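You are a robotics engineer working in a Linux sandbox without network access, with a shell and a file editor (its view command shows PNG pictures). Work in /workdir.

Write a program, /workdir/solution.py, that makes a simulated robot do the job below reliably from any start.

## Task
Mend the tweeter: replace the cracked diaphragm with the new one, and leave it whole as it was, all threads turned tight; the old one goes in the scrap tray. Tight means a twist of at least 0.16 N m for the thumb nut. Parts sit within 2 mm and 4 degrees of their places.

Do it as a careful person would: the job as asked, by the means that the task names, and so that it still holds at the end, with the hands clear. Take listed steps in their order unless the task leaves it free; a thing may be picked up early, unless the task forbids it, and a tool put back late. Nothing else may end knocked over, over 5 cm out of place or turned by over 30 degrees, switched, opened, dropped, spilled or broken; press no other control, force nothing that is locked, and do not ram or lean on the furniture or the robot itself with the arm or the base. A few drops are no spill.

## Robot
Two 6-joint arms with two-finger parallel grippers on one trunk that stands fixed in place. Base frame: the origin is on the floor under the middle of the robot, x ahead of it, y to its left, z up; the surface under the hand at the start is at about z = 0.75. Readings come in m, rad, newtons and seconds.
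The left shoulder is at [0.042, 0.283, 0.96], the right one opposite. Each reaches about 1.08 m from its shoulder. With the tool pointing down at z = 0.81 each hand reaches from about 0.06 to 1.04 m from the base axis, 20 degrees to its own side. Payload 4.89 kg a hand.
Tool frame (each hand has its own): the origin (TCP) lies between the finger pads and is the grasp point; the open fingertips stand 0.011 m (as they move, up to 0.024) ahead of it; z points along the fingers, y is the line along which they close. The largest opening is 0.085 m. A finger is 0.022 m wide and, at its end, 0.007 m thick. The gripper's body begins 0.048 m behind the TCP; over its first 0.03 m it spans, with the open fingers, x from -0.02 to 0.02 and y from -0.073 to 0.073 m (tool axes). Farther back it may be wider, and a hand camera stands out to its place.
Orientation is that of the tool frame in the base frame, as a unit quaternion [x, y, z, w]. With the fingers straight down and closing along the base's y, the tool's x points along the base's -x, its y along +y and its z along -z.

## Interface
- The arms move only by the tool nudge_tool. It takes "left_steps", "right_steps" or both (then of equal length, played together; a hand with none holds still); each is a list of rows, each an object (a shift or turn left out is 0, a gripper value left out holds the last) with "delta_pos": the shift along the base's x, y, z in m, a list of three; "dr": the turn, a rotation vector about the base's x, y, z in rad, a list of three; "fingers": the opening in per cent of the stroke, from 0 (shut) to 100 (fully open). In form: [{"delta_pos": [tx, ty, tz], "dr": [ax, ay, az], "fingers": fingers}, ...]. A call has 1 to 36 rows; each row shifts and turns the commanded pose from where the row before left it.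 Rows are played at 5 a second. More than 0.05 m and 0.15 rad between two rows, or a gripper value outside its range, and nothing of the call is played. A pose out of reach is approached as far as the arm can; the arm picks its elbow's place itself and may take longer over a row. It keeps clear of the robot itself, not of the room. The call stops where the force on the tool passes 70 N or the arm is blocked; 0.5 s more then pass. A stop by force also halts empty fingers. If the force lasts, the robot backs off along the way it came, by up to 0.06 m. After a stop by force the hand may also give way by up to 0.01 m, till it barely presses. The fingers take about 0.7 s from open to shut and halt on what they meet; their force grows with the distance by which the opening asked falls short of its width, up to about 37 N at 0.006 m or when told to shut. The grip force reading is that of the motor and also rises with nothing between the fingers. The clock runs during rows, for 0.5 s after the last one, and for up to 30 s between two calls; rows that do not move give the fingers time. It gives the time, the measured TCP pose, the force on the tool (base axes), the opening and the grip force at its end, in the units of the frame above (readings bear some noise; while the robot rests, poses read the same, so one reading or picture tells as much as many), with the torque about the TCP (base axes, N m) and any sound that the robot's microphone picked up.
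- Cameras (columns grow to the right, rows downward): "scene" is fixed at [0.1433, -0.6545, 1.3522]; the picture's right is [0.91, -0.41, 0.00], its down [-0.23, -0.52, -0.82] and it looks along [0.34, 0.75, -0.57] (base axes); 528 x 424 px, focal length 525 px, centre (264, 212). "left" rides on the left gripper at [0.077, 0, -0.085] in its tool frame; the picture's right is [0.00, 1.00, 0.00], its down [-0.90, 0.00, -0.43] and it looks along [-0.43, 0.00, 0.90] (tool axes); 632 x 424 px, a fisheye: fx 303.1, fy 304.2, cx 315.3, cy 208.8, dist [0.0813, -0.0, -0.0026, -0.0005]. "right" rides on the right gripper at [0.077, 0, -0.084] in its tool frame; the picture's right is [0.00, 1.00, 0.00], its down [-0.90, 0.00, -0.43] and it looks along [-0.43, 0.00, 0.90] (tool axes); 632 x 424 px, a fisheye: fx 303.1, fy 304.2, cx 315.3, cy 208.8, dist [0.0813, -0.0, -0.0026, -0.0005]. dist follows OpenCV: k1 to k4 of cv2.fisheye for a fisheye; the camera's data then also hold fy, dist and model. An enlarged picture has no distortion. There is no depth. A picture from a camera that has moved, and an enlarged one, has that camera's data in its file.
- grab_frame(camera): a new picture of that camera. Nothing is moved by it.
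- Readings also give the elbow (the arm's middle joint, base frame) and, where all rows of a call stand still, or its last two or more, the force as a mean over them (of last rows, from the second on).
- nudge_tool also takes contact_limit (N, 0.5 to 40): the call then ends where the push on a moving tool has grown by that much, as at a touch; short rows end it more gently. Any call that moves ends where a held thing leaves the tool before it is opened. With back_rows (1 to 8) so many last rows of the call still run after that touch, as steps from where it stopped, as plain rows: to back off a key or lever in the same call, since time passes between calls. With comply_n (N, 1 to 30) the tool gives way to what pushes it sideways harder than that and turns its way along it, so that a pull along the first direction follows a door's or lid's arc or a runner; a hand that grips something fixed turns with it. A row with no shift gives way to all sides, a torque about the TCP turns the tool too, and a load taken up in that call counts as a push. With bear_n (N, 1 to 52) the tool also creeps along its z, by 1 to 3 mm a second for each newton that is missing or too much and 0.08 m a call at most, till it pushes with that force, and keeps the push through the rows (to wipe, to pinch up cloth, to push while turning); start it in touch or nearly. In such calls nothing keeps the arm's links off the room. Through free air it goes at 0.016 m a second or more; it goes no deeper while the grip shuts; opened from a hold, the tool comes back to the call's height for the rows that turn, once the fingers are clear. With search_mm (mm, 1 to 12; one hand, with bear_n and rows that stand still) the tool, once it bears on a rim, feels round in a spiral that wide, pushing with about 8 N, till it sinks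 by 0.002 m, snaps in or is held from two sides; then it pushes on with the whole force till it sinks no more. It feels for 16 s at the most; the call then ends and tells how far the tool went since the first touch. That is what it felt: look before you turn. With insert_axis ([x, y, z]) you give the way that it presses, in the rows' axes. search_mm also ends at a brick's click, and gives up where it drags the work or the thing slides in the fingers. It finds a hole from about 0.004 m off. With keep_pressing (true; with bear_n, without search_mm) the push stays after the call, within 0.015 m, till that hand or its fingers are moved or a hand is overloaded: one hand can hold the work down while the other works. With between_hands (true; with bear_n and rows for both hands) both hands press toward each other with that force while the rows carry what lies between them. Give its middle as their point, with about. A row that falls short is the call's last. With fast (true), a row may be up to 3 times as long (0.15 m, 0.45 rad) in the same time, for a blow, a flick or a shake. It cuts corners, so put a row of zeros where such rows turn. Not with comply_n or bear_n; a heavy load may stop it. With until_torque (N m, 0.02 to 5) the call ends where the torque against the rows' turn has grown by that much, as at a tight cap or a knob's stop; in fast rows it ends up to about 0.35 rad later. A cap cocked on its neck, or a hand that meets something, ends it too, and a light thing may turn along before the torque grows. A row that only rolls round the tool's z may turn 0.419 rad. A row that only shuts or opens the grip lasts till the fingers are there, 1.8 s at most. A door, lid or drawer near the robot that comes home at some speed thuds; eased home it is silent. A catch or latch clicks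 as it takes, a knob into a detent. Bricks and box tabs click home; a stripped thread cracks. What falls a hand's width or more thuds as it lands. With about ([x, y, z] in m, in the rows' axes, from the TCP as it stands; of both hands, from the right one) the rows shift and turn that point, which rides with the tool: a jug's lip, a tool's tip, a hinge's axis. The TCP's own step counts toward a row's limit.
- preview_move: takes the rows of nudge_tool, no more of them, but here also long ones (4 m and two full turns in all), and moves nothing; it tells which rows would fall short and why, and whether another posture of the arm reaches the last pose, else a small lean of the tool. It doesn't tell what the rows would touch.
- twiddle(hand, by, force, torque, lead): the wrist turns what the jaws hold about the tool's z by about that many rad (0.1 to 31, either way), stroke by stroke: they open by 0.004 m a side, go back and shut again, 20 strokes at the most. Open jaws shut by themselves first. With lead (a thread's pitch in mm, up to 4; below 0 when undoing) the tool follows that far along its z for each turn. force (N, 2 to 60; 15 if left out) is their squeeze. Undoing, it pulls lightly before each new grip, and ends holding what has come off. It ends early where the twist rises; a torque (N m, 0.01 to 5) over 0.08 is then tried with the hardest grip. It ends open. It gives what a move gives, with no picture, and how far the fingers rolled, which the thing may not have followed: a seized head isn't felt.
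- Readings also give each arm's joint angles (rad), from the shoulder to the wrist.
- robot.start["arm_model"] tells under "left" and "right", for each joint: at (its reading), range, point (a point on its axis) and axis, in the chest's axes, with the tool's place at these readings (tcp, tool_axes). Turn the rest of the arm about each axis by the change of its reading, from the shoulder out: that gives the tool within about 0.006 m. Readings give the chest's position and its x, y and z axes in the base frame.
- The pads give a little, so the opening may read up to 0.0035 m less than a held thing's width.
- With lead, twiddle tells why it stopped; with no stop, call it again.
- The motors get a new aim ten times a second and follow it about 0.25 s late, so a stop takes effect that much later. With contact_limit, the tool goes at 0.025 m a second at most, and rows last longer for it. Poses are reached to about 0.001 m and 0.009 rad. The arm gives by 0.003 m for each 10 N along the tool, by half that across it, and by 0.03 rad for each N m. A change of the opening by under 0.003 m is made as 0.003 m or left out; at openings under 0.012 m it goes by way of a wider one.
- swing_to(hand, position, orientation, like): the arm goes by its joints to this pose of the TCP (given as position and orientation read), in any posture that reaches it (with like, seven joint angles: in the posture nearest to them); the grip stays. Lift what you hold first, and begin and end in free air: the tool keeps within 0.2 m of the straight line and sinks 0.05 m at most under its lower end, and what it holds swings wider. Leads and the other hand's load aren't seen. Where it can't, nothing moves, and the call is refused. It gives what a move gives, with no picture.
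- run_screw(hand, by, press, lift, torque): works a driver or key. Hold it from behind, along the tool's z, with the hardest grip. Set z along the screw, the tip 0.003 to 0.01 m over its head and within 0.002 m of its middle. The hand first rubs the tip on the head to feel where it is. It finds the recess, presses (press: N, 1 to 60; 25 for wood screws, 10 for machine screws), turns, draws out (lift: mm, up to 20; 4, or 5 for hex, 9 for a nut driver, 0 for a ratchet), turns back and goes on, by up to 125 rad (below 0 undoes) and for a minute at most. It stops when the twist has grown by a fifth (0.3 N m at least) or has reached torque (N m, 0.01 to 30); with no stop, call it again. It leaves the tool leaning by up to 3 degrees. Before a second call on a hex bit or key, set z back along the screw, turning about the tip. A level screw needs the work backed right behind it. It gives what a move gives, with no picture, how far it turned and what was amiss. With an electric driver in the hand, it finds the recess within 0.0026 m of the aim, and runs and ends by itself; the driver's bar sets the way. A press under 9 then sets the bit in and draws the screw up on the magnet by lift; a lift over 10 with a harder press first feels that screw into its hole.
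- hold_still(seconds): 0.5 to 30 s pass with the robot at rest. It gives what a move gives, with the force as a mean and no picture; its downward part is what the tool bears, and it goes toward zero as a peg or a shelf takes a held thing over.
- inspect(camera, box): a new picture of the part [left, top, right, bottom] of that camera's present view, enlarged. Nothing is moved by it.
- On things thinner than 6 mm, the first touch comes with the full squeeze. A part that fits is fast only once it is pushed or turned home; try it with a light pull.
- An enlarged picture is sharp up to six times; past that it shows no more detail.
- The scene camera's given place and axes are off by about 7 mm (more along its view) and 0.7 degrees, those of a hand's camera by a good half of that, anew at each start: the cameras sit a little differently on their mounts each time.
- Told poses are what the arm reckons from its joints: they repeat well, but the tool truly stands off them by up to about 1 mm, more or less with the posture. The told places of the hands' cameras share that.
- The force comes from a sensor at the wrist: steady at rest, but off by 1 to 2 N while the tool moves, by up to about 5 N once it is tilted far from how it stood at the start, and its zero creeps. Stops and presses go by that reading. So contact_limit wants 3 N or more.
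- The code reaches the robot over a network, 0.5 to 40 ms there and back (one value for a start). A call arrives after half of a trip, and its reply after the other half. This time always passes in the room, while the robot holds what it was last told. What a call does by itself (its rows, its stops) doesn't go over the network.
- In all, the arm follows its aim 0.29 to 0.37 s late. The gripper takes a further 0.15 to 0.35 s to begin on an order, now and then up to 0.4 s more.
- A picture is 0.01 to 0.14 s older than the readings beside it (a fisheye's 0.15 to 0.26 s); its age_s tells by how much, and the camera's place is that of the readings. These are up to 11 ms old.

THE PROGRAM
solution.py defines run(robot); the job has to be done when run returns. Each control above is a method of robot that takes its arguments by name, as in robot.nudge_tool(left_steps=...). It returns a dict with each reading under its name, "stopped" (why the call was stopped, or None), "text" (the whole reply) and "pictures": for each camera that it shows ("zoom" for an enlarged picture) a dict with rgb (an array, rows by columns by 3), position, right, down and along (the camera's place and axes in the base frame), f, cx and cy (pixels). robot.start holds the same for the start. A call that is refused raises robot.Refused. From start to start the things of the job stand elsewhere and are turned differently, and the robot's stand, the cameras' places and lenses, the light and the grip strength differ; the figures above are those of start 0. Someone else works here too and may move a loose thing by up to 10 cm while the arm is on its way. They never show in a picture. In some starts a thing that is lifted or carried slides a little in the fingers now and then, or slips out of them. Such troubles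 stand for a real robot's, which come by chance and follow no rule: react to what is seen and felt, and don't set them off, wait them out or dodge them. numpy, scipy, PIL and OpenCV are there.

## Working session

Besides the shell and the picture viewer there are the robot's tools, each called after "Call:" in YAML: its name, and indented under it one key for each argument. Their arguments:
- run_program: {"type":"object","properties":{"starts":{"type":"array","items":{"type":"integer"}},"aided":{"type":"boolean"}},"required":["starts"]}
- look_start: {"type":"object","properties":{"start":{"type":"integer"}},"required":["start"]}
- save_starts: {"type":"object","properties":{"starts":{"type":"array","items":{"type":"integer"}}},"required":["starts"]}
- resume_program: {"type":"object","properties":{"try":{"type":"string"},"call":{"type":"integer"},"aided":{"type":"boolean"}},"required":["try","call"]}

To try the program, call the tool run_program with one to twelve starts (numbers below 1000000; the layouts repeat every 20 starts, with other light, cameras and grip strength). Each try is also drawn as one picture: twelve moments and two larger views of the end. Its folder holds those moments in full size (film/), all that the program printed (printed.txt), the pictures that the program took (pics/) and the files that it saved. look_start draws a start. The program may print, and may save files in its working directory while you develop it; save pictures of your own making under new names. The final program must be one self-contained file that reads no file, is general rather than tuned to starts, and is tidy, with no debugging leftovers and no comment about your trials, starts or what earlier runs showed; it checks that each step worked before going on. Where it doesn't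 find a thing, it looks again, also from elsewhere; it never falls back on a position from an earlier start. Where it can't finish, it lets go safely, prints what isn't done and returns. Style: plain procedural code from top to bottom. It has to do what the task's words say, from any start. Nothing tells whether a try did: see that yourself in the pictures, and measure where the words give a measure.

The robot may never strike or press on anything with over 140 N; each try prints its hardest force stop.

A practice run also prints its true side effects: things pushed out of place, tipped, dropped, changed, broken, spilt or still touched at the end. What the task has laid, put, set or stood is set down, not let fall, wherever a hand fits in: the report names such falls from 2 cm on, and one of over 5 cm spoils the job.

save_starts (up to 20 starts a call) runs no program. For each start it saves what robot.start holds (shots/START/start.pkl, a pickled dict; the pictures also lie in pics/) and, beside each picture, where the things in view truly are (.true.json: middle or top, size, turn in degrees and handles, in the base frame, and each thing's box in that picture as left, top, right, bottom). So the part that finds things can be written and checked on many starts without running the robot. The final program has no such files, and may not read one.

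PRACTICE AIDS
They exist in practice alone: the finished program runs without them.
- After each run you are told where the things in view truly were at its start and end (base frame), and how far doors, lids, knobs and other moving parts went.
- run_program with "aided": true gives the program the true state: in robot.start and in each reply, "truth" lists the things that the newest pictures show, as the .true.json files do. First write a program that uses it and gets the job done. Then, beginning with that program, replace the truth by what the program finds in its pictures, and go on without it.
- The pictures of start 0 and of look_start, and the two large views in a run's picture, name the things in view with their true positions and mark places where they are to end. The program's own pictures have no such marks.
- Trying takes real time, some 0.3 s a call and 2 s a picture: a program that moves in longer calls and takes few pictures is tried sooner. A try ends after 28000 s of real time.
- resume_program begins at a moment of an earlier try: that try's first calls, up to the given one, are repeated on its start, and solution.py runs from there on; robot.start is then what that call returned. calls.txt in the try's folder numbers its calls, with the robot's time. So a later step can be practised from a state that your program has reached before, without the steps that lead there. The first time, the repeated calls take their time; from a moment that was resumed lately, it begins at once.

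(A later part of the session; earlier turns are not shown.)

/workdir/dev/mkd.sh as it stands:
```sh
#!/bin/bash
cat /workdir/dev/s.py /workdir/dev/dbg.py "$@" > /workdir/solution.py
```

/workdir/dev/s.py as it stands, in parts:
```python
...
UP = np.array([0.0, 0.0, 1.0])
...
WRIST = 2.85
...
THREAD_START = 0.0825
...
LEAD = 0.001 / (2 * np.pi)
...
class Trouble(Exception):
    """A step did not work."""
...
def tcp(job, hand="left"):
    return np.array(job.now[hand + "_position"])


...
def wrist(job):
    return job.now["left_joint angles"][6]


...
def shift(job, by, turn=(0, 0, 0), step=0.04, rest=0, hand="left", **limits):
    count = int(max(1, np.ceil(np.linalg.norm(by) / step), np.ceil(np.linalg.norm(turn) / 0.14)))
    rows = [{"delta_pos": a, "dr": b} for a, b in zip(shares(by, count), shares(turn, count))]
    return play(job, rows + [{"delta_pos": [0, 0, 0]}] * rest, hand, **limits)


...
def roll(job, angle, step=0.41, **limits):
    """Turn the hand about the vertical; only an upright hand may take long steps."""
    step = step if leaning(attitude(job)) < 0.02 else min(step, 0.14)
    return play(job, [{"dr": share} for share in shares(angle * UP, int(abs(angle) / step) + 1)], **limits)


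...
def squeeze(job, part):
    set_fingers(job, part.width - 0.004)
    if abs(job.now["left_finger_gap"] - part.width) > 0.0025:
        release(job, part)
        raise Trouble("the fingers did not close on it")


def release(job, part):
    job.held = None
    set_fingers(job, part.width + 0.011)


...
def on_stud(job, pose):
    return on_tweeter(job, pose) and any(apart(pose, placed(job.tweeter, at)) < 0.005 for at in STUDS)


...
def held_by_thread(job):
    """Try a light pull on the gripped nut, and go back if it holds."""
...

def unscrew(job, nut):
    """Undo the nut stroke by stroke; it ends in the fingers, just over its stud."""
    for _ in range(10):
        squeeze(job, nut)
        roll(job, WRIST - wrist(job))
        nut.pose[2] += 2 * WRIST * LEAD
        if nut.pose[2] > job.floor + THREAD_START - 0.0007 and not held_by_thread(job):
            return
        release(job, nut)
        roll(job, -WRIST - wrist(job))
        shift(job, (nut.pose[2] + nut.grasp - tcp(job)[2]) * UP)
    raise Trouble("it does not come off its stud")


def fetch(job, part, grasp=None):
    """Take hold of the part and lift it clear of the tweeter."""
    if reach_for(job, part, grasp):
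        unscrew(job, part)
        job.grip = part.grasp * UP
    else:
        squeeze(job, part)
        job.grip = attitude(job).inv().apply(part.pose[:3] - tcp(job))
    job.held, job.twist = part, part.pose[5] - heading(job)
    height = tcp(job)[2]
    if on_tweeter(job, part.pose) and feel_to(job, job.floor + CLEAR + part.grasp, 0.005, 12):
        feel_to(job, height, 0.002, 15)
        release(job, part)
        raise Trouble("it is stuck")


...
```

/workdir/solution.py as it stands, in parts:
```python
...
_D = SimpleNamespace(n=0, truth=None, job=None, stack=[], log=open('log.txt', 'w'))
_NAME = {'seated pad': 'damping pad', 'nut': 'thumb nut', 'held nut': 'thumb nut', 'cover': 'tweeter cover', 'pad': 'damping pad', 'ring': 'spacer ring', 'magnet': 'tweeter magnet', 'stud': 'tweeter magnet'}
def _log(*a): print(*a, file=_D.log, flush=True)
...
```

```bash
cd /workdir; sed -n 54,100p runs/027_start77/log.txt | cut -c1-200; echo; for d in runs/025_* runs/027_*; do echo -n "$d: "; awk '/^== take_off \[.nut/{if(n!="")printf "%s ", n; n=0} /unscrew\/held_by_thread.*8\.\]/{n++} /^== take_off \[.cover/{if(n!="")printf "%s ", n; n=""}' $d/log.txt; echo; done
```

```text
   see nut pic 13 0.03s  | q=0.84 [0.4789 0.0802 0.8353] [ 0.  0. -0.] col=[36.34  0.86] err=[-0.1  0.2 -0.7] yaw=0.0 tilt=0
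   preview [0.4759 0.0802] every row is in reach
  reach_for/release      t=57.2 d=[0. 0. 0.] w=[0 0 0] [33.0]  -> p=[0.4793 0.0801 0.9194] q6=0.428 F=[-0.6, 0.1, 0.3] Tz=0.0 gap=0.0328 g=0.1  
  fetch/reach_for        t=58.1 d=[-0.4  0.1 -0.1] w=[0.    0.    0.004]   -> p=[0.4794 0.0801 0.9194] q6=0.436 F=[-0.8, 0.0, 0.2] Tz=0.01 gap=0.0328 g=0.0  
  fetch/reach_for        t=60.6 d=[0. 0. 0.] w=[ 0.     0.    -3.286]   -> p=[0.4791 0.0801 0.9185] q6=-2.854 F=[-0.8, 0.4, 0.1] Tz=0.01 gap=0.0328 g=0.0  
  fetch/reach_for        t=63.3 d=[  0.    0.  -46.7] w=[0. 0. 0.]  [5] -> p=[0.4788 0.08   0.8722] q6=-2.85 F=[-0.6, 0.2, 0.4] Tz=0.01 gap=0.0324 g=0.1  
  unscrew/squeeze        t=64.5 d=[0. 0. 0.] w=[0 0 0] [18.0]  -> p=[0.4789 0.0801 0.8723] q6=-2.854 F=[-0.7, 0.2, 0.6] Tz=0.0 gap=0.0228 g=21.8  
  fetch/unscrew          t=68.0 d=[0. 0. 0.] w=[0.    0.    5.704]   -> p=[0.4791 0.0801 0.8732] q6=2.855 F=[-0.3, 0.4, 3.0] Tz=-0.03 gap=0.0228 g=21.7  
  unscrew/release        t=69.3 d=[0. 0. 0.] w=[0 0 0] [33.0]  -> p=[0.4789 0.08   0.8721] q6=2.848 F=[-0.3, 0.2, 0.2] Tz=0.0 gap=0.0328 g=0.0  
  fetch/unscrew          t=72.8 d=[0. 0. 0.] w=[ 0.     0.    -5.698]   -> p=[0.4787 0.0799 0.8722] q6=-2.848 F=[-0.2, -0.4, 0.0] Tz=0.0 gap=0.0328 g=0.0  
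  fetch/unscrew          t=73.7 d=[0.  0.  0.5] w=[0. 0. 0.]   -> p=[0.4788 0.0799 0.8723] q6=-2.847 F=[-0.2, -0.2, -0.1] Tz=0.0 gap=0.0328 g=0.1  
  unscrew/squeeze        t=74.7 d=[0. 0. 0.] w=[0 0 0] [18.0]  -> p=[0.4788 0.0801 0.8732] q6=-2.847 F=[-0.4, -0.3, 0.1] Tz=0.0 gap=0.0212 g=17.8  
  fetch/unscrew          t=78.2 d=[0. 0. 0.] w=[0.    0.    5.697]   -> p=[0.4791 0.0803 0.874 ] q6=2.852 F=[-0.5, -0.2, 2.8] Tz=-0.03 gap=0.0212 g=17.1  
  unscrew/release        t=79.5 d=[0. 0. 0.] w=[0 0 0] [33.0]  -> p=[0.4789 0.0802 0.8728] q6=2.854 F=[-0.3, -0.3, 0.0] Tz=0.0 gap=0.0328 g=0.0  
  fetch/unscrew          t=83.0 d=[0. 0. 0.] w=[ 0.     0.    -5.704]   -> p=[0.4788 0.0801 0.8728] q6=-2.855 F=[-0.3, -0.5, 0.0] Tz=0.0 gap=0.0328 g=0.1  
  fetch/unscrew          t=83.8 d=[0.  0.  0.8] w=[0. 0. 0.]   -> p=[0.4787 0.0802 0.8736] q6=-2.852 F=[-0.3, -0.3, -0.1] Tz=0.0 gap=0.0328 g=0.0  
  unscrew/squeeze        t=85.1 d=[0. 0. 0.] w=[0 0 0] [18.0]  -> p=[0.4787 0.0801 0.8735] q6=-2.852 F=[-0.4, -0.5, -0.1] Tz=0.0 gap=0.0224 g=22.0  
  fetch/unscrew          t=88.6 d=[0. 0. 0.] w=[0.    0.    5.702]   -> p=[0.4787 0.0802 0.8743] q6=2.85 F=[-0.9, 0.4, 2.4] Tz=-0.02 gap=0.0212 g=17.3  
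  unscrew/release        t=89.9 d=[0. 0. 0.] w=[0 0 0] [33.0]  -> p=[0.4788 0.0802 0.8733] q6=2.852 F=[-0.4, -0.1, -0.1] Tz=0.0 gap=0.0328 g=0.0  
  fetch/unscrew          t=93.3 d=[0. 0. 0.] w=[ 0.     0.    -5.702]   -> p=[0.4786 0.0802 0.8733] q6=-2.854 F=[-0.5, 0.1, -0.3] Tz=-0.01 gap=0.0328 g=0.1  
  fetch/unscrew          t=94.2 d=[0.  0.  1.2] w=[0. 0. 0.]   -> p=[0.4786 0.0802 0.8745] q6=-2.852 F=[0.0, 0.1, 0.1] Tz=0.0 gap=0.0328 g=0.0  
  unscrew/squeeze        t=95.5 d=[0. 0. 0.] w=[0 0 0] [18.0]  -> p=[0.4786 0.0802 0.8746] q6=-2.852 F=[-0.1, 0.5, -0.2] Tz=0.01 gap=0.0224 g=21.6  
  fetch/unscrew          t=99.0 d=[0. 0. 0.] w=[0.    0.    5.702]   -> p=[0.4789 0.0803 0.8754] q6=2.85 F=[-1.0, 0.2, 3.0] Tz=-0.02 gap=0.0212 g=17.4  
  unscrew/release        t=100.2 d=[0. 0. 0.] w=[0 0 0] [33.0]  -> p=[0.4789 0.0804 0.8742] q6=2.852 F=[-0.8, -0.4, 0.1] Tz=-0.01 gap=0.0328 g=0.1  
  fetch/unscrew          t=103.7 d=[0. 0. 0.] w=[ 0.     0.    -5.702]   -> p=[0.4789 0.0804 0.8743] q6=-2.857 F=[-0.4, -0.1, 0.2] Tz=0.0 gap=0.0328 g=0.0  
  fetch/unscrew          t=104.6 d=[0.  0.  1.1] w=[0. 0. 0.]   -> p=[0.479  0.0803 0.8754] q6=-2.855 F=[-0.2, -0.2, 0.2] Tz=0.0 gap=0.0328 g=0.1  
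  unscrew/squeeze        t=105.9 d=[0. 0. 0.] w=[0 0 0] [18.0]  -> p=[0.479  0.0801 0.8755] q6=-2.854 F=[-0.6, -0.5, 0.1] Tz=0.02 gap=0.0224 g=21.2  
  fetch/unscrew          t=109.3 d=[0. 0. 0.] w=[0.    0.    5.704]   -> p=[0.4786 0.0802 0.8763] q6=2.85 F=[-0.9, -0.2, 0.7] Tz=-0.01 gap=0.0212 g=17.6  
  unscrew/release        t=110.6 d=[0. 0. 0.] w=[0 0 0] [33.0]  -> p=[0.4786 0.0802 0.876 ] q6=2.85 F=[-0.2, 0.4, 0.3] Tz=0.01 gap=0.0328 g=0.2  
  fetch/unscrew          t=114.1 d=[0. 0. 0.] w=[ 0.   0.  -5.7]   -> p=[0.4785 0.0802 0.8759] q6=-2.85 F=[-0.7, -0.1, -0.1] Tz=-0.01 gap=0.0328 g=0.0  
  fetch/unscrew          t=115.0 d=[0.  0.  0.4] w=[0. 0. 0.]   -> p=[0.4785 0.0802 0.8759] q6=-2.85 F=[-0.9, 0.0, -0.2] Tz=-0.01 gap=0.0328 g=0.1  
  unscrew/squeeze        t=116.2 d=[0. 0. 0.] w=[0 0 0] [18.0]  -> p=[0.4785 0.0801 0.8759] q6=-2.848 F=[-0.7, 0.0, -0.2] Tz=0.02 gap=0.0224 g=21.9  
  fetch/unscrew          t=119.7 d=[0. 0. 0.] w=[0.    0.    5.698]   -> p=[0.4785 0.0803 0.8767] q6=2.848 F=[-0.9, -0.8, 0.2] Tz=-0.04 gap=0.0212 g=17.9  
  unscrew/release        t=121.0 d=[0. 0. 0.] w=[0 0 0] [33.0]  -> p=[0.4784 0.0804 0.8756] q6=2.848 F=[-0.4, -0.7, -0.1] Tz=0.0 gap=0.0328 g=0.0  
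  fetch/unscrew          t=124.5 d=[0. 0. 0.] w=[ 0.     0.    -5.698]   -> p=[0.4785 0.0805 0.8762] q6=-2.85 F=[-0.5, -0.2, -0.4] Tz=-0.01 gap=0.0328 g=0.1  
  fetch/unscrew          t=125.3 d=[0. 0. 1.] w=[0. 0. 0.]   -> p=[0.4784 0.0805 0.8773] q6=-2.848 F=[-0.9, 0.0, -0.2] Tz=0.0 gap=0.0328 g=0.0  
  unscrew/squeeze        t=126.6 d=[0. 0. 0.] w=[0 0 0] [18.0]  -> p=[0.4784 0.0803 0.8774] q6=-2.847 F=[-0.8, -0.3, 0.1] Tz=0.01 gap=0.0224 g=21.3  
  fetch/unscrew          t=130.1 d=[0. 0. 0.] w=[0.    0.    5.697]   -> p=[0.4788 0.0805 0.8781] q6=2.847 F=[-1.2, 0.3, 3.2] Tz=-0.02 gap=0.0212 g=17.7  
  unscrew/held_by_thread t=132.4 d=[0. 0. 8.] w=[0. 0. 0.]  [5] -> p=[0.4785 0.0803 0.885 ] q6=2.843 F=[-0.7, 0.0, -0.6] Tz=-0.01 gap=0.0212 g=17.8  
  take_off/fetch         t=133.9 d=[ 0.   0.  18.8] w=[0. 0. 0.]  [12] -> p=[0.4787 0.0803 0.9043] q6=2.843 F=[-0.6, 0.1, -0.9] Tz=-0.01 gap=0.0212 g=17.4  
  set_down/carry         t=135.7 d=[0. 0. 0.] w=[ 0.     0.    -2.411]   -> p=[0.4788 0.0802 0.9039] q6=0.436 F=[-0.2, 0.0, -0.4] Tz=0.0 gap=0.0212 g=18.1  
  set_down/carry         t=137.2 d=[ -56.7 -113.9   -0.1] w=[ 0.     0.002 -0.006]   -> p=[ 0.4217 -0.0346  0.9041] q6=0.665 F=[-0.2, 0.3, -0.8] Tz=0.01 gap=0.0212 g=17.6  
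  take_off/set_down      t=138.3 d=[  0.    0.  -58.3] w=[0. 0. 0.]   -> p=[ 0.4216 -0.0334  0.8459] q6=0.663 F=[-0.7, -0.1, 0.0] Tz=0.02 gap=0.0212 g=17.9  
  set_down/hold_over     t=139.4 d=[0. 0. 0.] w=[0. 0. 0.]   -> p=[ 0.4216 -0.0334  0.8461] q6=0.663 F=[-0.7, 0.0, 0.2] Tz=0.01 gap=0.0212 g=17.2  
   pic 14 inspect
   see held nut pic 14 0.07s  | q=0.87 [ 0.4213 -0.033   0.8096] [-0.  -0.1 -0. ] col=[35.95  0.87] err=[ 0.3  1.  -0.4] yaw=-68.0 tilt=0
  set_down/hold_over     t=140.3 d=[ 0.8 -0.7  0. ] w=[0. 0. 0.]   -> p=[ 0.4229 -0.0342  0.846 ] q6=0.663 F=[-0.8, 0.0, -0.3] Tz=0.01 gap=0.0212 g=17.6  

runs/025_start76: 1 1 1 
runs/025_start77: 1 1 1 
runs/025_start78: 1 1 1 
runs/025_start79: 1 1 1 
runs/025_start80: 1 1 1 
runs/025_start81: 1 1 1 
runs/025_start82: 1 1 1 
runs/025_start83: 1 1 1 
runs/025_start84: 1 1 1 
runs/025_start85: 1 1 1 
runs/025_start86: 1 1 1 
runs/025_start87: 1 1 1 
runs/027_start76: 1 1 1 
runs/027_start77: 1 1 1 8 8 1 
runs/027_start79: 1 1 0 1 
runs/027_start80: 1 1 1 
runs/027_start82: 1 1 1 
runs/027_start83: 1 1 1 0 
runs/027_start86: 1 1 1 0 
runs/027_start88: 1 1 1 0 
```

```bash
cd /workdir; cp dev/s.py dev/s_v4.py; python - <<'E'
s=open('dev/s.py').read()
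old=s[s.index('def unscrew(job, nut):'):s.index('def fetch(')]
new='''def unscrew(job, nut):
    """Undo the nut stroke by stroke; it ends in the fingers, just over its stud."""
    for _ in range(12):
        squeeze(job, nut)
        roll(job, WRIST - wrist(job))
        nut.pose[2] = min(nut.pose[2] + 2 * WRIST * LEAD, job.floor + THREAD_START)
        if nut.pose[2] > job.floor + THREAD_START - 0.0007:
            if not held_by_thread(job):
                return
            # A nut that sticks at the end of its thread is eased back in before the next stroke.
            roll(job, -0.8)
        release(job, nut)
        roll(job, -WRIST - wrist(job))
        shift(job, (nut.pose[2] + nut.grasp - tcp(job)[2]) * UP)
    raise Trouble("it does not come off its stud")


'''
open('dev/s.py','w').write(s.replace(old,new))
E
cat > dev/x7.py <<'E'

# ---- practice only: every nut falls once or twice in its lift off the stud
_play = play
_S = SimpleNamespace(rng=None, drops={}, at=None)
_fetch = fetch
def fetch(job, part, grasp=None):
    _S.at = part.pose[2] + part.grasp + _S.rng.uniform(0.012, 0.03) if on_stud(job, part.pose) else None
    return _fetch(job, part, grasp)

def play(job, rows, hand="left", **limits):
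    part = job.held
    steps = np.array([r.get('delta_pos', [0, 0, 0]) for r in rows], float)
    k = None
    if part and _S.drops.get(id(part), 0) < 2:
        zs = tcp(job)[2] + np.cumsum(steps[:, 2])
        if _S.at and zs.max() > _S.at: k, _S.at = int(np.argmax(zs > _S.at)), None; k = max(0, k - 1)
    if k is not None:
        _S.drops[id(part)] = _S.drops.get(id(part), 0) + 1
        head = [dict(r) for r in rows[:k + 3]]
        head[k]['fingers'] = (part.width + 0.004) / 0.00085
        job.held = None
        stopped = _play(job, head, hand, **limits)
        job.robot.hold_still(seconds=0.5)
        job.held = part
        _log('FORCED', part.kind, '/'.join(_D.stack), 'row', k, 'of', len(rows), 'tcp', tcp(job) - job.tweeter[:3])
        print('FORCED', _D.stack[-1])
        _play(job, [{'fingers': (part.width - 0.004) / 0.00085}])
        if stopped or not rows[k + 3:]: return stopped
        rows = rows[k + 3:]
    return _play(job, rows, hand, **limits)

_search = search
def search(job, part):
    try: _search(job, part)
    finally:
        ts = [t for t in _D.truth if t['name'] == _NAME.get(part.kind, part.kind)]
        _log('SEARCH', part.kind, None if part.pose is None else (part.pose - np.r_[job.tweeter[:3], 0, 0, 0]).round(3), [(np.round(np.array(t['centre']) - job.tweeter[:3], 3).tolist(), t['tilt']) for t in ts], 'pic', _D.n)

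class _Done(Exception): pass
_take_off = take_off
def take_off(job, part):
    if part.kind != 'nut': raise _Done()
    return _take_off(job, part)
_run6 = run
def run(robot):
    _S.rng = np.random.default_rng(int(robot.start['pictures']['scene']['rgb'].sum()) % 100000)
    try: _run6(robot)
    except _Done: print('nuts off', _D.job.now['t'])
E
bash dev/mkd.sh dev/x7.py; python -c "import ast;ast.parse(open('/workdir/solution.py').read())"
```

```text
(no output)
```

Call:
run_program:
  starts: [77,78,79,80]
  aided: true

```text
start 77: the program ran to its end; ended at 1087 s after 705 calls; force stops 0; side effects: none; picture: runs/028_start77/film.png
truly, at the start (base frame, m): new diaphragm middle [0.487, -0.048, 0.768], turned -90.0 degrees; tweeter cover middle [0.442, 0.08, 0.822], turned -90.0 degrees; thumb nut middle [0.479, 0.08, 0.846], turned -90.0 degrees; thumb nut middle [0.424, 0.112, 0.846], turned -90.0 degrees; thumb nut middle [0.424, 0.048, 0.846], turned -90.0 degrees; scrap tray top [0.427, -0.165, 0.764], turned -90.0 degrees; scrap tray middle [0.427, -0.165, 0.772], turned -90.0 degrees; tweeter leaflet middle [0.661, -0.002, 0.881], turned -91.0 degrees; paper roll middle [0.625, 0.255, 0.778], turned 180.0 degrees; staple strip middle [0.63, 0.34, 0.755], turned -90.0 degrees; heavy stapler lever middle [0.887, 0.285, 0.954], turned to -0.0 degrees (shut 0.0, open 32.0); adding machine plus key middle [0.806, -0.207, 0.787], slid to -0.0 (shut 0.0, open 0.003); letter middle [0.668, -0.4, 0.752], turned -178.0 degrees; pencil middle [0.69, 0.425, 0.753], turned -90.0 degrees; letter middle [0.668, -0.4, 0.751], turned 180.0 degrees; tweeter magnet middle [0.442, 0.08, 0.804], turned -90.0 degrees
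truly, at the end (base frame, m): new diaphragm middle [0.487, -0.048, 0.768], turned -90.0 degrees; tweeter cover middle [0.442, 0.08, 0.822], turned -86.0 degrees; thumb nut middle [0.479, 0.082, 0.852], turned 149.0 degrees; thumb nut middle [0.422, 0.111, 0.846], turned -86.0 degrees; thumb nut middle [0.426, 0.047, 0.846], turned -86.0 degrees; scrap tray top [0.427, -0.165, 0.764], turned -90.0 degrees; tweeter magnet middle [0.442, 0.08, 0.804], turned -86.0 degrees; repair work board middle [0.442, 0.08, 0.758], turned -90.0 degrees; tweeter leaflet middle [0.661, -0.002, 0.881], turned -91.0 degrees; paper roll middle [0.625, 0.255, 0.778], turned 180.0 degrees; scrap tray middle [0.427, -0.165, 0.772], turned -90.0 degrees; staple strip middle [0.63, 0.34, 0.755], turned -90.0 degrees; wad of receipts middle [0.48, -0.72, 0.754], turned -76.0 degrees; pencil middle [0.69, 0.425, 0.753], turned -90.0 degrees; letter middle [0.668, -0.4, 0.752], turned -178.0 degrees; letter middle [0.668, -0.4, 0.751], turned 180.0 degrees
truly, parts that move: heavy stapler lever turns from 0 (shut) to 32 (open) degrees: -0 at the start, -0 to -0 on the way, -0 at the end; adding machine plus key slides from 0 (shut) to 3 (open) mm: -0 at the start, -0 to -0 on the way, -0 at the end; adding machine minus key slides from 0 (shut) to 3 (open) mm: -0 at the start, -0 to -0 on the way, -0 at the end; adding machine clear key slides from 0 (shut) to 3 (open) mm: -0 at the start, -0 to -0 on the way, -0 at the end; hole punch lever turns from 0 (shut) to 34 (open) degrees: -0 at the start, -0 to -0 on the way, -0 at the end
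FORCED fetch
undo nut 1: it slipped out of the fingers
undo nut 1: it does not come off its stud
undo nut 1: it does not come off its stud
undo nut 1: it does not come off its stud
undo nut 1: it does not come off its stud
undo nut 1: it does not come off its stud
Stopped: could not undo nut 1. Not done: undo nut 1; undo nut 2; undo nut 3; take off the cover; take off the pad; take off the ring; scrap the cracked diaphragm; fit the new diaphragm; fit the ring; fit the pad; fit the cover; screw on nut 1; screw on nut 2; screw on nut 3; make sure that nut 1 is tight; make sure that nut 2 is tight; make sure that nut 3 is tight; make sure that the cracked diaphragm is in the tray
t 1086.8 floor 0.7594 mount [-0.0056  0.0026  0.0012 -0.0066 -0.0015  0.0028]

start 78: the program ran to its end; ended at 1291 s after 829 calls; force stops 0; side effects: none; picture: runs/028_start78/film.png
truly, at the start (base frame, m): new diaphragm middle [0.487, 0.102, 0.768], turned -90.0 degrees; tweeter cover middle [0.442, 0.23, 0.822], turned -90.0 degrees; thumb nut middle [0.479, 0.23, 0.846], turned -90.0 degrees; thumb nut middle [0.424, 0.262, 0.846], turned -90.0 degrees; thumb nut middle [0.424, 0.198, 0.846], turned -90.0 degrees; scrap tray top [0.427, -0.015, 0.764], turned -90.0 degrees; tweeter leaflet middle [0.658, 0.133, 0.881], turned -92.0 degrees; scrap tray middle [0.427, -0.015, 0.772], turned -90.0 degrees; adding machine plus key middle [0.806, -0.057, 0.787], slid to -0.0 (shut 0.0, open 0.003); paper roll middle [0.625, 0.405, 0.778], turned 180.0 degrees; adding machine minus key middle [0.833, -0.057, 0.793], slid to -0.0 (shut 0.0, open 0.003); letter middle [0.668, -0.25, 0.752], turned -178.0 degrees; letter middle [0.668, -0.25, 0.751], turned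 180.0 degrees; adding machine clear key middle [0.861, -0.057, 0.799], slid to -0.0 (shut 0.0, open 0.003); staple strip middle [0.63, 0.49, 0.755], turned -90.0 degrees; adding machine power key middle [0.896, -0.083, 0.806], slid to -0.0 (shut 0.0, open 0.003)
truly, at the end (base frame, m): new diaphragm middle [0.487, 0.102, 0.768], turned -90.0 degrees; tweeter cover middle [0.443, 0.229, 0.822], turned -87.0 degrees; thumb nut middle [0.422, 0.112, 0.77], turned 22.0 degrees; thumb nut middle [0.379, 0.082, 0.77], turned -113.0 degrees; thumb nut middle [0.376, 0.14, 0.77], turned 67.0 degrees; scrap tray top [0.427, -0.015, 0.764], turned -90.0 degrees; tweeter magnet middle [0.443, 0.229, 0.804], turned -87.0 degrees; repair work board middle [0.442, 0.23, 0.758], turned -90.0 degrees; scrap tray middle [0.427, -0.015, 0.772], turned -90.0 degrees; tweeter leaflet middle [0.658, 0.133, 0.881], turned -92.0 degrees; wad of receipts middle [0.48, -0.57, 0.754], turned -76.0 degrees; tax form middle [0.385, -0.62, 0.756], its own corners [[0.221, -0.56, 0.735], [0.286, -0.766, 0.751], [0.551, -0.68, 0.758], [0.484, -0.474, 0.758]], 100% lying open; paper roll middle [0.625, 0.405, 0.778], turned 180.0 degrees; adding machine zero key middle [0.779, -0.001, 0.781], slid to -0.0 (shut 0.0, open 0.003)
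truly, parts that move: adding machine plus key slides from 0 (shut) to 3 (open) mm: -0 at the start, -0 to -0 on the way, -0 at the end; adding machine minus key slides from 0 (shut) to 3 (open) mm: -0 at the start, -0 to -0 on the way, -0 at the end; adding machine clear key slides from 0 (shut) to 3 (open) mm: -0 at the start, -0 to -0 on the way, -0 at the end; adding machine power key slides from 0 (shut) to 3 (open) mm: -0 at the start, -0 to -0 on the way, -0 at the end; heavy stapler lever turns from 0 (shut) to 32 (open) degrees: -0 at the start, -0 to -0 on the way, -0 at the end; hole punch chad tray slides from 0 (shut) to 120 (open) mm: 0 at the start, 0 to 0 on the way, 0 at the end; hole punch lever turns from 0 (shut) to 34 (open) degrees: -0 at the start, -0 to -0 on the way, -0 at the end; adding machine zero key slides from 0 (shut) to 3 (open) mm: -0 at the start, -0 to -0 on the way, -0 at the end
FORCED fetch
undo nut 1: it slipped out of the fingers
FORCED fetch
undo nut 1: it slipped out of the fingers
undo nut 1: it does not come off its stud
undo nut 1: it does not come off its stud
FORCED fetch
undo nut 2: it slipped out of the fingers
undo nut 2: it does not come off its stud
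FORCED fetch
undo nut 2: it slipped out of the fingers
FORCED fetch
undo nut 3: it slipped out of the fingers
nuts off 1291.0

start 79: the program ran to its end; ended at 567 s after 365 calls; force stops 0; side effects: none; picture: runs/028_start79/film.png
truly, at the start (base frame, m): new diaphragm middle [0.387, -0.048, 0.768], turned -90.0 degrees; tweeter cover middle [0.342, 0.08, 0.822], turned -90.0 degrees; thumb nut middle [0.379, 0.08, 0.846], turned -90.0 degrees; thumb nut middle [0.324, 0.112, 0.846], turned -90.0 degrees; thumb nut middle [0.324, 0.048, 0.846], turned -90.0 degrees; scrap tray top [0.327, -0.165, 0.764], turned -90.0 degrees; heavy stapler lever middle [0.787, 0.285, 0.954], turned to -0.0 degrees (shut 0.0, open 32.0); adding machine plus key middle [0.706, -0.207, 0.787], slid to -0.0 (shut 0.0, open 0.003); adding machine total key middle [0.679, -0.179, 0.781], slid to -0.0 (shut 0.0, open 0.003); adding machine three key middle [0.706, -0.179, 0.787], slid to -0.0 (shut 0.0, open 0.003); adding machine minus key middle [0.733, -0.207, 0.793], slid to -0.0 (shut 0.0, open 0.003); adding machine six key middle [0.733, -0.179, 0.793], slid to -0.0 (shut 0.0, open 0.003); adding machine zero key middle [0.679, -0.151, 0.781], slid to -0.0 (shut 0.0, open 0.003); adding machine two key middle [0.706, -0.151, 0.787], slid to -0.0 (shut 0.0, open 0.003); adding machine clear key middle [0.761, -0.207, 0.799], slid to -0.0 (shut 0.0, open 0.003); tweeter leaflet middle [0.552, -0.046, 0.881], turned -93.0 degrees
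truly, at the end (base frame, m): new diaphragm middle [0.387, -0.048, 0.768], turned -90.0 degrees; tweeter cover middle [0.342, 0.08, 0.822], turned -90.0 degrees; thumb nut middle [0.323, -0.037, 0.77], turned 21.0 degrees; thumb nut middle [0.278, -0.068, 0.77], turned 112.0 degrees; thumb nut middle [0.277, -0.01, 0.77], turned 112.0 degrees; scrap tray top [0.327, -0.165, 0.764], turned -90.0 degrees; tweeter magnet middle [0.342, 0.08, 0.804], turned -90.0 degrees; repair work board middle [0.342, 0.08, 0.758], turned -90.0 degrees; scrap tray middle [0.327, -0.165, 0.772], turned -90.0 degrees; tweeter leaflet middle [0.552, -0.046, 0.881], turned -93.0 degrees; paper roll middle [0.525, 0.255, 0.778], turned 180.0 degrees; letter middle [0.568, -0.4, 0.752], turned -178.0 degrees; letter middle [0.568, -0.4, 0.751], turned 180.0 degrees; wad of receipts middle [0.38, -0.72, 0.754], turned -76.0 degrees; adding machine zero key middle [0.679, -0.151, 0.781], slid to -0.0 (shut 0.0, open 0.003)
truly, parts that move: heavy stapler lever turns from 0 (shut) to 32 (open) degrees: -0 at the start, -0 to -0 on the way, -0 at the end; adding machine plus key slides from 0 (shut) to 3 (open) mm: -0 at the start, -0 to -0 on the way, -0 at the end; adding machine total key slides from 0 (shut) to 3 (open) mm: -0 at the start, -0 to -0 on the way, -0 at the end; adding machine three key slides from 0 (shut) to 3 (open) mm: -0 at the start, -0 to -0 on the way, -0 at the end; adding machine minus key slides from 0 (shut) to 3 (open) mm: -0 at the start, -0 to -0 on the way, -0 at the end; adding machine six key slides from 0 (shut) to 3 (open) mm: -0 at the start, -0 to -0 on the way, -0 at the end; adding machine zero key slides from 0 (shut) to 3 (open) mm: -0 at the start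, -0 to -0 on the way, -0 at the end; adding machine two key slides from 0 (shut) to 3 (open) mm: -0 at the start, -0 to -0 on the way, -0 at the end
FORCED fetch
undo nut 1: it slipped out of the fingers
FORCED fetch
undo nut 1: it slipped out of the fingers
FORCED fetch
undo nut 2: it slipped out of the fingers
FORCED fetch
undo nut 3: it slipped out of the fingers
nuts off 566.6

start 80: the program ran to its end; ended at 1707 s after 1063 calls; force stops 0; side effects: none; picture: runs/028_start80/film.png
truly, at the start (base frame, m): new diaphragm middle [0.487, -0.098, 0.768], turned -90.0 degrees; tweeter cover middle [0.442, 0.03, 0.822], turned -90.0 degrees; thumb nut middle [0.479, 0.03, 0.846], turned -90.0 degrees; thumb nut middle [0.424, 0.062, 0.846], turned -90.0 degrees; thumb nut middle [0.423, -0.002, 0.846], turned -90.0 degrees; scrap tray top [0.427, -0.215, 0.764], turned -90.0 degrees; heavy stapler lever middle [0.887, 0.235, 0.954], turned to -0.0 degrees (shut 0.0, open 32.0); paper roll middle [0.625, 0.205, 0.778], turned 180.0 degrees; staple strip middle [0.63, 0.29, 0.755], turned -90.0 degrees; letter middle [0.668, -0.45, 0.752], turned -178.0 degrees; adding machine total key middle [0.779, -0.229, 0.781], slid to -0.0 (shut 0.0, open 0.003); letter middle [0.668, -0.45, 0.751], turned 180.0 degrees; adding machine plus key middle [0.806, -0.257, 0.787], slid to -0.0 (shut 0.0, open 0.003); adding machine three key middle [0.806, -0.229, 0.787], slid to -0.0 (shut 0.0, open 0.003); adding machine zero key middle [0.779, -0.201, 0.781], slid to -0.0 (shut 0.0, open 0.003); adding machine minus key middle [0.833, -0.257, 0.793], slid to -0.0 (shut 0.0, open 0.003)
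truly, at the end (base frame, m): new diaphragm middle [0.487, -0.099, 0.768], turned -90.0 degrees; tweeter cover middle [0.44, 0.029, 0.822], turned -83.0 degrees; thumb nut middle [0.422, -0.086, 0.77], turned -158.0 degrees; thumb nut middle [0.379, -0.116, 0.77], turned -113.0 degrees; thumb nut middle [0.426, -0.005, 0.852], turned -122.0 degrees; scrap tray top [0.427, -0.216, 0.764], turned -90.0 degrees; tweeter magnet middle [0.441, 0.029, 0.804], turned -83.0 degrees; repair work board middle [0.442, 0.029, 0.758], turned -90.0 degrees; tweeter leaflet middle [0.65, -0.06, 0.881], turned -90.0 degrees; scrap tray middle [0.427, -0.216, 0.772], turned -90.0 degrees; paper roll middle [0.625, 0.205, 0.778], turned 180.0 degrees; staple strip middle [0.63, 0.29, 0.755], turned -90.0 degrees; letter middle [0.668, -0.45, 0.752], turned -178.0 degrees; letter middle [0.668, -0.45, 0.751], turned 180.0 degrees
truly, parts that move: heavy stapler lever turns from 0 (shut) to 32 (open) degrees: -0 at the start, -0 to -0 on the way, -0 at the end; adding machine total key slides from 0 (shut) to 3 (open) mm: -0 at the start, -0 to -0 on the way, -0 at the end; adding machine plus key slides from 0 (shut) to 3 (open) mm: -0 at the start, -0 to -0 on the way, -0 at the end; adding machine three key slides from 0 (shut) to 3 (open) mm: -0 at the start, -0 to -0 on the way, -0 at the end; adding machine zero key slides from 0 (shut) to 3 (open) mm: -0 at the start, -0 to -0 on the way, -0 at the end; adding machine minus key slides from 0 (shut) to 3 (open) mm: -0 at the start, -0 to -0 on the way, -0 at the end; adding machine two key slides from 0 (shut) to 3 (open) mm: -0 at the start, -0 to -0 on the way, -0 at the end; hole punch lever turns from 0 (shut) to 34 (open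) degrees: -0 at the start, -0 to -0 on the way, -0 at the end
FORCED fetch
undo nut 1: it slipped out of the fingers
FORCED fetch
undo nut 2: it slipped out of the fingers
FORCED fetch
undo nut 2: it slipped out of the fingers
FORCED fetch
undo nut 3: it slipped out of the fingers
undo nut 3: it does not come off its stud
undo nut 3: it does not come off its stud
undo nut 3: it does not come off its stud
undo nut 3: it does not come off its stud
undo nut 3: it does not come off its stud
Stopped: could not undo nut 3. Not done: undo nut 3; take off the cover; take off the pad; take off the ring; scrap the cracked diaphragm; fit the new diaphragm; fit the ring; fit the pad; fit the cover; screw on nut 1; screw on nut 2; screw on nut 3; make sure that nut 1 is tight; make sure that nut 2 is tight; make sure that nut 3 is tight; make sure that the cracked diaphragm is in the tray
t 1707.2 floor 0.7598 mount [-0.0018 -0.0031 -0.0022  0.0008  0.0054  0.0086]
```

```bash
cd /workdir; n=$(grep -n "^FORCED" runs/028_start77/log.txt | head -1 | cut -d: -f1); sed -n "$((n-3)),$((n+50))p" runs/028_start77/log.txt | cut -c1-215
```

```text
  unscrew/held_by_thread t=134.5 d=[0. 0. 8.] w=[0. 0. 0.]  [5] -> p=[0.479  0.0803 0.8856] q6=2.85 F=[-0.5, 0.3, -0.8] Tz=-0.01 gap=0.0212 g=17.4  
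  take_off/fetch         t=135.8 d=[ 0.   0.  13.7] w=[0. 0. 0.] [26.0] [12] -> p=[0.4789 0.0803 0.8984] q6=2.85 F=[0.0, 0.0, -0.2] Tz=-0.02 gap=0.0256 g=0.0  
  take_off/fetch         t=136.8 d=[0. 0. 0.] w=[0 0 0]  [0.5] -> p=[0.4789 0.0802 0.8985] q6=2.85 F=[-0.3, 0.4, -0.3] Tz=-0.01 gap=0.0256 g=0.0  
FORCED nut take_off/fetch row 0 of 4 tcp [ 0.0368 -0.0001  0.139 ]
  take_off/fetch         t=138.1 d=[0. 0. 0.] w=[0 0 0] [18.0]  -> p=[0.4789 0.0802 0.8985] q6=2.85 F=[-0.4, 0.2, -0.5] Tz=-0.01 gap=0.0176 g=0.1  
TROUBLE in take_off/fetch it slipped out of the fingers
  withdraw               t=139.4 d=[0. 0. 0.] w=[0 0 0] [25.6]  -> p=[0.4789 0.0802 0.8985] q6=2.85 F=[-0.4, 0.2, -0.1] Tz=-0.01 gap=0.0256 g=0.1  
  withdraw               t=141.0 d=[ 0.   0.  20.9] w=[0. 0. 0.]  [15] -> p=[0.479  0.0801 0.9196] q6=2.85 F=[-0.2, 0.4, -0.2] Tz=-0.01 gap=0.0256 g=0.0  
  search                 t=142.1 d=[ 0.   0.  49.8] w=[0. 0. 0.]   -> p=[0.479  0.0802 0.9695] q6=2.85 F=[-0.8, -0.2, -0.2] Tz=-0.01 gap=0.0256 g=0.1  
  search                 t=144.0 d=[0. 0. 0.] w=[ 0.    0.   -2.42]   -> p=[0.4789 0.0801 0.9696] q6=0.429 F=[-0.5, 0.1, -0.1] Tz=0.0 gap=0.0256 g=0.0  
  search                 t=145.3 d=[ 0.   0.1 -0.2] w=[0.002 0.006 0.002]   -> p=[0.479  0.0802 0.9696] q6=0.428 F=[-0.4, 0.2, -0.3] Tz=-0.02 gap=0.0256 g=0.1  
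   pic 14 grab_frame
   see nut pic 14 0.36s  | q=0.49 [ 0.6645 -0.1891  0.7594] [0. 0. 0.] col=[37.92  0.6 ] err=[ 185.5 -269.1  -82.6] yaw=72.0 tilt=0 | q=0.46 [0.6567 0.0571 0.7594] [0. 0. 0.] col=[29.95  0.37] err=[177.7 -22.9 -82.6
  search/look_from_both_sides t=146.6 d=[  4.6 -34.2   0. ] w=[ 0.004 -0.002  0.002]   -> p=[0.4839 0.0461 0.9693] q6=0.492 F=[-0.4, 0.1, 0.0] Tz=0.0 gap=0.0256 g=0.0  
  search/look_from_both_sides t=147.9 d=[ -0.3  -0.1 -39.9] w=[-0.008 -0.006 -0.006]   -> p=[0.4828 0.0455 0.9298] q6=0.485 F=[-0.5, -0.3, 0.3] Tz=0.01 gap=0.0256 g=0.1  
   pic 15 inspect
  search/look_from_both_sides t=149.4 d=[ 0.8 70.5 -0.4] w=[0.    0.006 0.   ]   -> p=[0.4838 0.1166 0.9293] q6=0.358 F=[-0.2, 0.1, 0.0] Tz=0.0 gap=0.0256 g=0.0  
   pic 16 inspect
   see nut pic 15 0.11s  | q=0.83 [0.479  0.0803 0.8414] [0. 0. 0.] col=[36.51  0.87] err=[-0.   0.3 -0.6] yaw=72.0 tilt=0
SEARCH nut [ 0.037 -0.     0.082  0.     0.     0.   ] [([0.037, -0.0, 0.093], 0), ([-0.018, 0.032, 0.087], 0), ([-0.018, -0.032, 0.087], 0)] pic 16
== take_off ['nut'] t 149.4
  take_off/free_spot     t=151.0 d=[ 0.   0.  50.1] w=[0. 0. 0.]   -> p=[0.4837 0.1167 0.9791] q6=0.358 F=[-0.9, 0.1, -0.5] Tz=0.0 gap=0.0256 g=0.1  
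  take_off/free_spot     t=152.4 d=[-41.6 -36.3   0.3] w=[ 0.004 -0.004  0.002]   -> p=[0.4421 0.0803 0.9796] q6=0.461 F=[-1.0, 0.1, 0.2] Tz=0.01 gap=0.0256 g=0.2  
   pic 17 grab_frame
   preview [ 0.4021 -0.0336] every row is in reach
  reach_for/look_from_above t=153.4 d=[36.9  0.   0. ] w=[0.    0.006 0.002]   -> p=[0.4795 0.0804 0.9794] q6=0.426 F=[-0.7, -0.1, 0.0] Tz=0.01 gap=0.0256 g=0.1  
  reach_for/look_from_above t=154.9 d=[ -0.5  -0.1 -60. ] w=[ 0.004 -0.006  0.002]   -> p=[0.4791 0.08   0.9193] q6=0.442 F=[-0.7, 0.0, 0.2] Tz=0.0 gap=0.0256 g=0.1  
   pic 18 inspect
   see nut pic 18 0.04s  | q=0.90 [0.4791 0.0806 0.8414] [0. 0. 0.] col=[36.6   0.86] err=[ 0.1  0.6 -0.6] yaw=72.0 tilt=0
   preview [0.4761 0.0806] every row is in reach
  reach_for/release      t=156.1 d=[0. 0. 0.] w=[0 0 0] [33.0]  -> p=[0.479  0.08   0.9194] q6=0.442 F=[-0.3, 0.1, 0.5] Tz=0.0 gap=0.0328 g=0.1  
  fetch/reach_for        t=157.0 d=[0.1 0.6 0. ] w=[-0.006  0.004 -0.012]   -> p=[0.479  0.0812 0.9194] q6=0.417 F=[-0.6, -0.1, 0.1] Tz=0.0 gap=0.0328 g=0.0  
  fetch/reach_for        t=159.3 d=[0. 0. 0.] w=[ 0.     0.    -3.267]   -> p=[0.479  0.0812 0.9194] q6=-2.85 F=[-0.2, 0.5, -0.2] Tz=0.02 gap=0.0328 g=0.0  
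  fetch/reach_for        t=161.7 d=[  0.    0.  -41.5] w=[0. 0. 0.]  [5] -> p=[0.4789 0.0811 0.878 ] q6=-2.848 F=[-0.4, 0.3, 0.3] Tz=0.01 gap=0.0328 g=0.3  
  reach_for/align        t=162.6 d=[ 0.1 -0.3  0. ] w=[0. 0. 0.]   -> p=[0.479  0.0805 0.878 ] q6=-2.847 F=[-0.4, 0.3, 0.1] Tz=0.01 gap=0.0328 g=0.0  
  unscrew/squeeze        t=164.1 d=[0. 0. 0.] w=[0 0 0] [18.0]  -> p=[0.479  0.0802 0.8781] q6=-2.847 F=[-0.6, 0.1, 0.1] Tz=0.03 gap=0.0224 g=22.0  
  fetch/unscrew          t=167.6 d=[0. 0. 0.] w=[0.    0.    5.697]   -> p=[0.479  0.0801 0.8781] q6=2.854 F=[-0.3, -0.4, 0.3] Tz=-0.01 gap=0.0212 g=17.8  
  unscrew/held_by_thread t=168.9 d=[0. 0. 8.] w=[0. 0. 0.]  [5] -> p=[0.4789 0.0802 0.8782] q6=2.852 F=[-0.6, 0.3, 0.3] Tz=0.0 gap=0.0212 g=17.4 STOP stopped in row 4 (left hand): the force on the tool changed by as
  unscrew/held_by_thread t=169.8 d=[ 0.   0.  -0.1] w=[0. 0. 0.]   -> p=[0.479  0.0801 0.8781] q6=2.852 F=[-0.4, 0.1, 0.2] Tz=0.01 gap=0.0212 g=17.8  
  fetch/unscrew          t=170.9 d=[0. 0. 0.] w=[ 0.   0.  -0.8]   -> p=[0.479  0.0801 0.8781] q6=2.051 F=[-0.5, -0.3, -0.2] Tz=0.01 gap=0.0212 g=17.4  
  unscrew/release        t=172.2 d=[0. 0. 0.] w=[0 0 0] [33.0]  -> p=[0.479  0.0801 0.8781] q6=2.051 F=[-0.3, -0.1, 0.2] Tz=0.01 gap=0.0328 g=0.0  
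  fetch/unscrew          t=175.2 d=[0. 0. 0.] w=[ 0.     0.    -4.901]   -> p=[0.4788 0.0805 0.878 ] q6=-2.852 F=[-0.6, 0.1, 0.1] Tz=0.01 gap=0.0328 g=0.1  
  fetch/unscrew          t=176.1 d=[0.  0.  0.4] w=[0. 0. 0.]   -> p=[0.4789 0.0806 0.8781] q6=-2.85 F=[-0.5, 0.1, 0.0] Tz=0.0 gap=0.0328 g=0.1  
  unscrew/squeeze        t=177.4 d=[0. 0. 0.] w=[0 0 0] [18.0]  -> p=[0.4787 0.0802 0.8781] q6=-2.848 F=[-0.6, -0.2, 0.4] Tz=0.02 gap=0.0224 g=21.5  
  fetch/unscrew          t=181.5 d=[0. 0. 0.] w=[0.    0.    5.698]   -> p=[0.4788 0.0803 0.8781] q6=2.852 F=[-1.1, 0.9, 0.3] Tz=0.04 gap=0.0212 g=19.4  
  unscrew/held_by_thread t=182.8 d=[0. 0. 8.] w=[0. 0. 0.]  [5] -> p=[0.4788 0.0803 0.8781] q6=2.85 F=[-0.5, 0.3, 0.2] Tz=0.03 gap=0.0212 g=19.2 STOP stopped in row 4 (left hand): the force on the tool changed by as
  unscrew/held_by_thread t=183.6 d=[0. 0. 0.] w=[0. 0. 0.]   -> p=[0.4788 0.0803 0.8781] q6=2.85 F=[-0.7, 0.0, 0.2] Tz=0.01 gap=0.0212 g=19.3  
  fetch/unscrew          t=184.7 d=[0. 0. 0.] w=[ 0.   0.  -0.8]   -> p=[0.4788 0.0803 0.8781] q6=2.047 F=[-0.6, 0.3, -0.5] Tz=0.0 gap=0.0212 g=19.3  
  unscrew/release        t=186.0 d=[0. 0. 0.] w=[0 0 0] [33.0]  -> p=[0.4788 0.0803 0.8781] q6=2.047 F=[-0.4, 0.3, -0.5] Tz=0.0 gap=0.0328 g=0.1  
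  fetch/unscrew          t=189.1 d=[0. 0. 0.] w=[ 0.     0.    -4.897]   -> p=[0.4788 0.0803 0.8778] q6=-2.85 F=[-0.2, -0.2, 0.0] Tz=0.0 gap=0.0328 g=0.1  
  fetch/unscrew          t=189.9 d=[0.  0.  0.6] w=[0. 0. 0.]   -> p=[0.4788 0.0801 0.8787] q6=-2.848 F=[-0.1, 0.4, 0.3] Tz=0.0 gap=0.0328 g=0.0  
  unscrew/squeeze        t=191.2 d=[0. 0. 0.] w=[0 0 0] [18.0]  -> p=[0.4788 0.08   0.8787] q6=-2.847 F=[-0.3, 0.3, 0.3] Tz=0.02 gap=0.0224 g=21.6  
  fetch/unscrew          t=194.7 d=[0. 0. 0.] w=[0.    0.    5.697]   -> p=[0.4789 0.0801 0.8787] q6=2.852 F=[-0.6, 0.1, 0.2] Tz=-0.03 gap=0.0212 g=18.1  
  unscrew/held_by_thread t=196.1 d=[0. 0. 8.] w=[0. 0. 0.]  [5] -> p=[0.4788 0.0801 0.8787] q6=2.852 F=[-1.3, -0.1, -0.6] Tz=0.01 gap=0.0212 g=17.5 STOP stopped in row 4 (left hand): the force on the tool changed by
```

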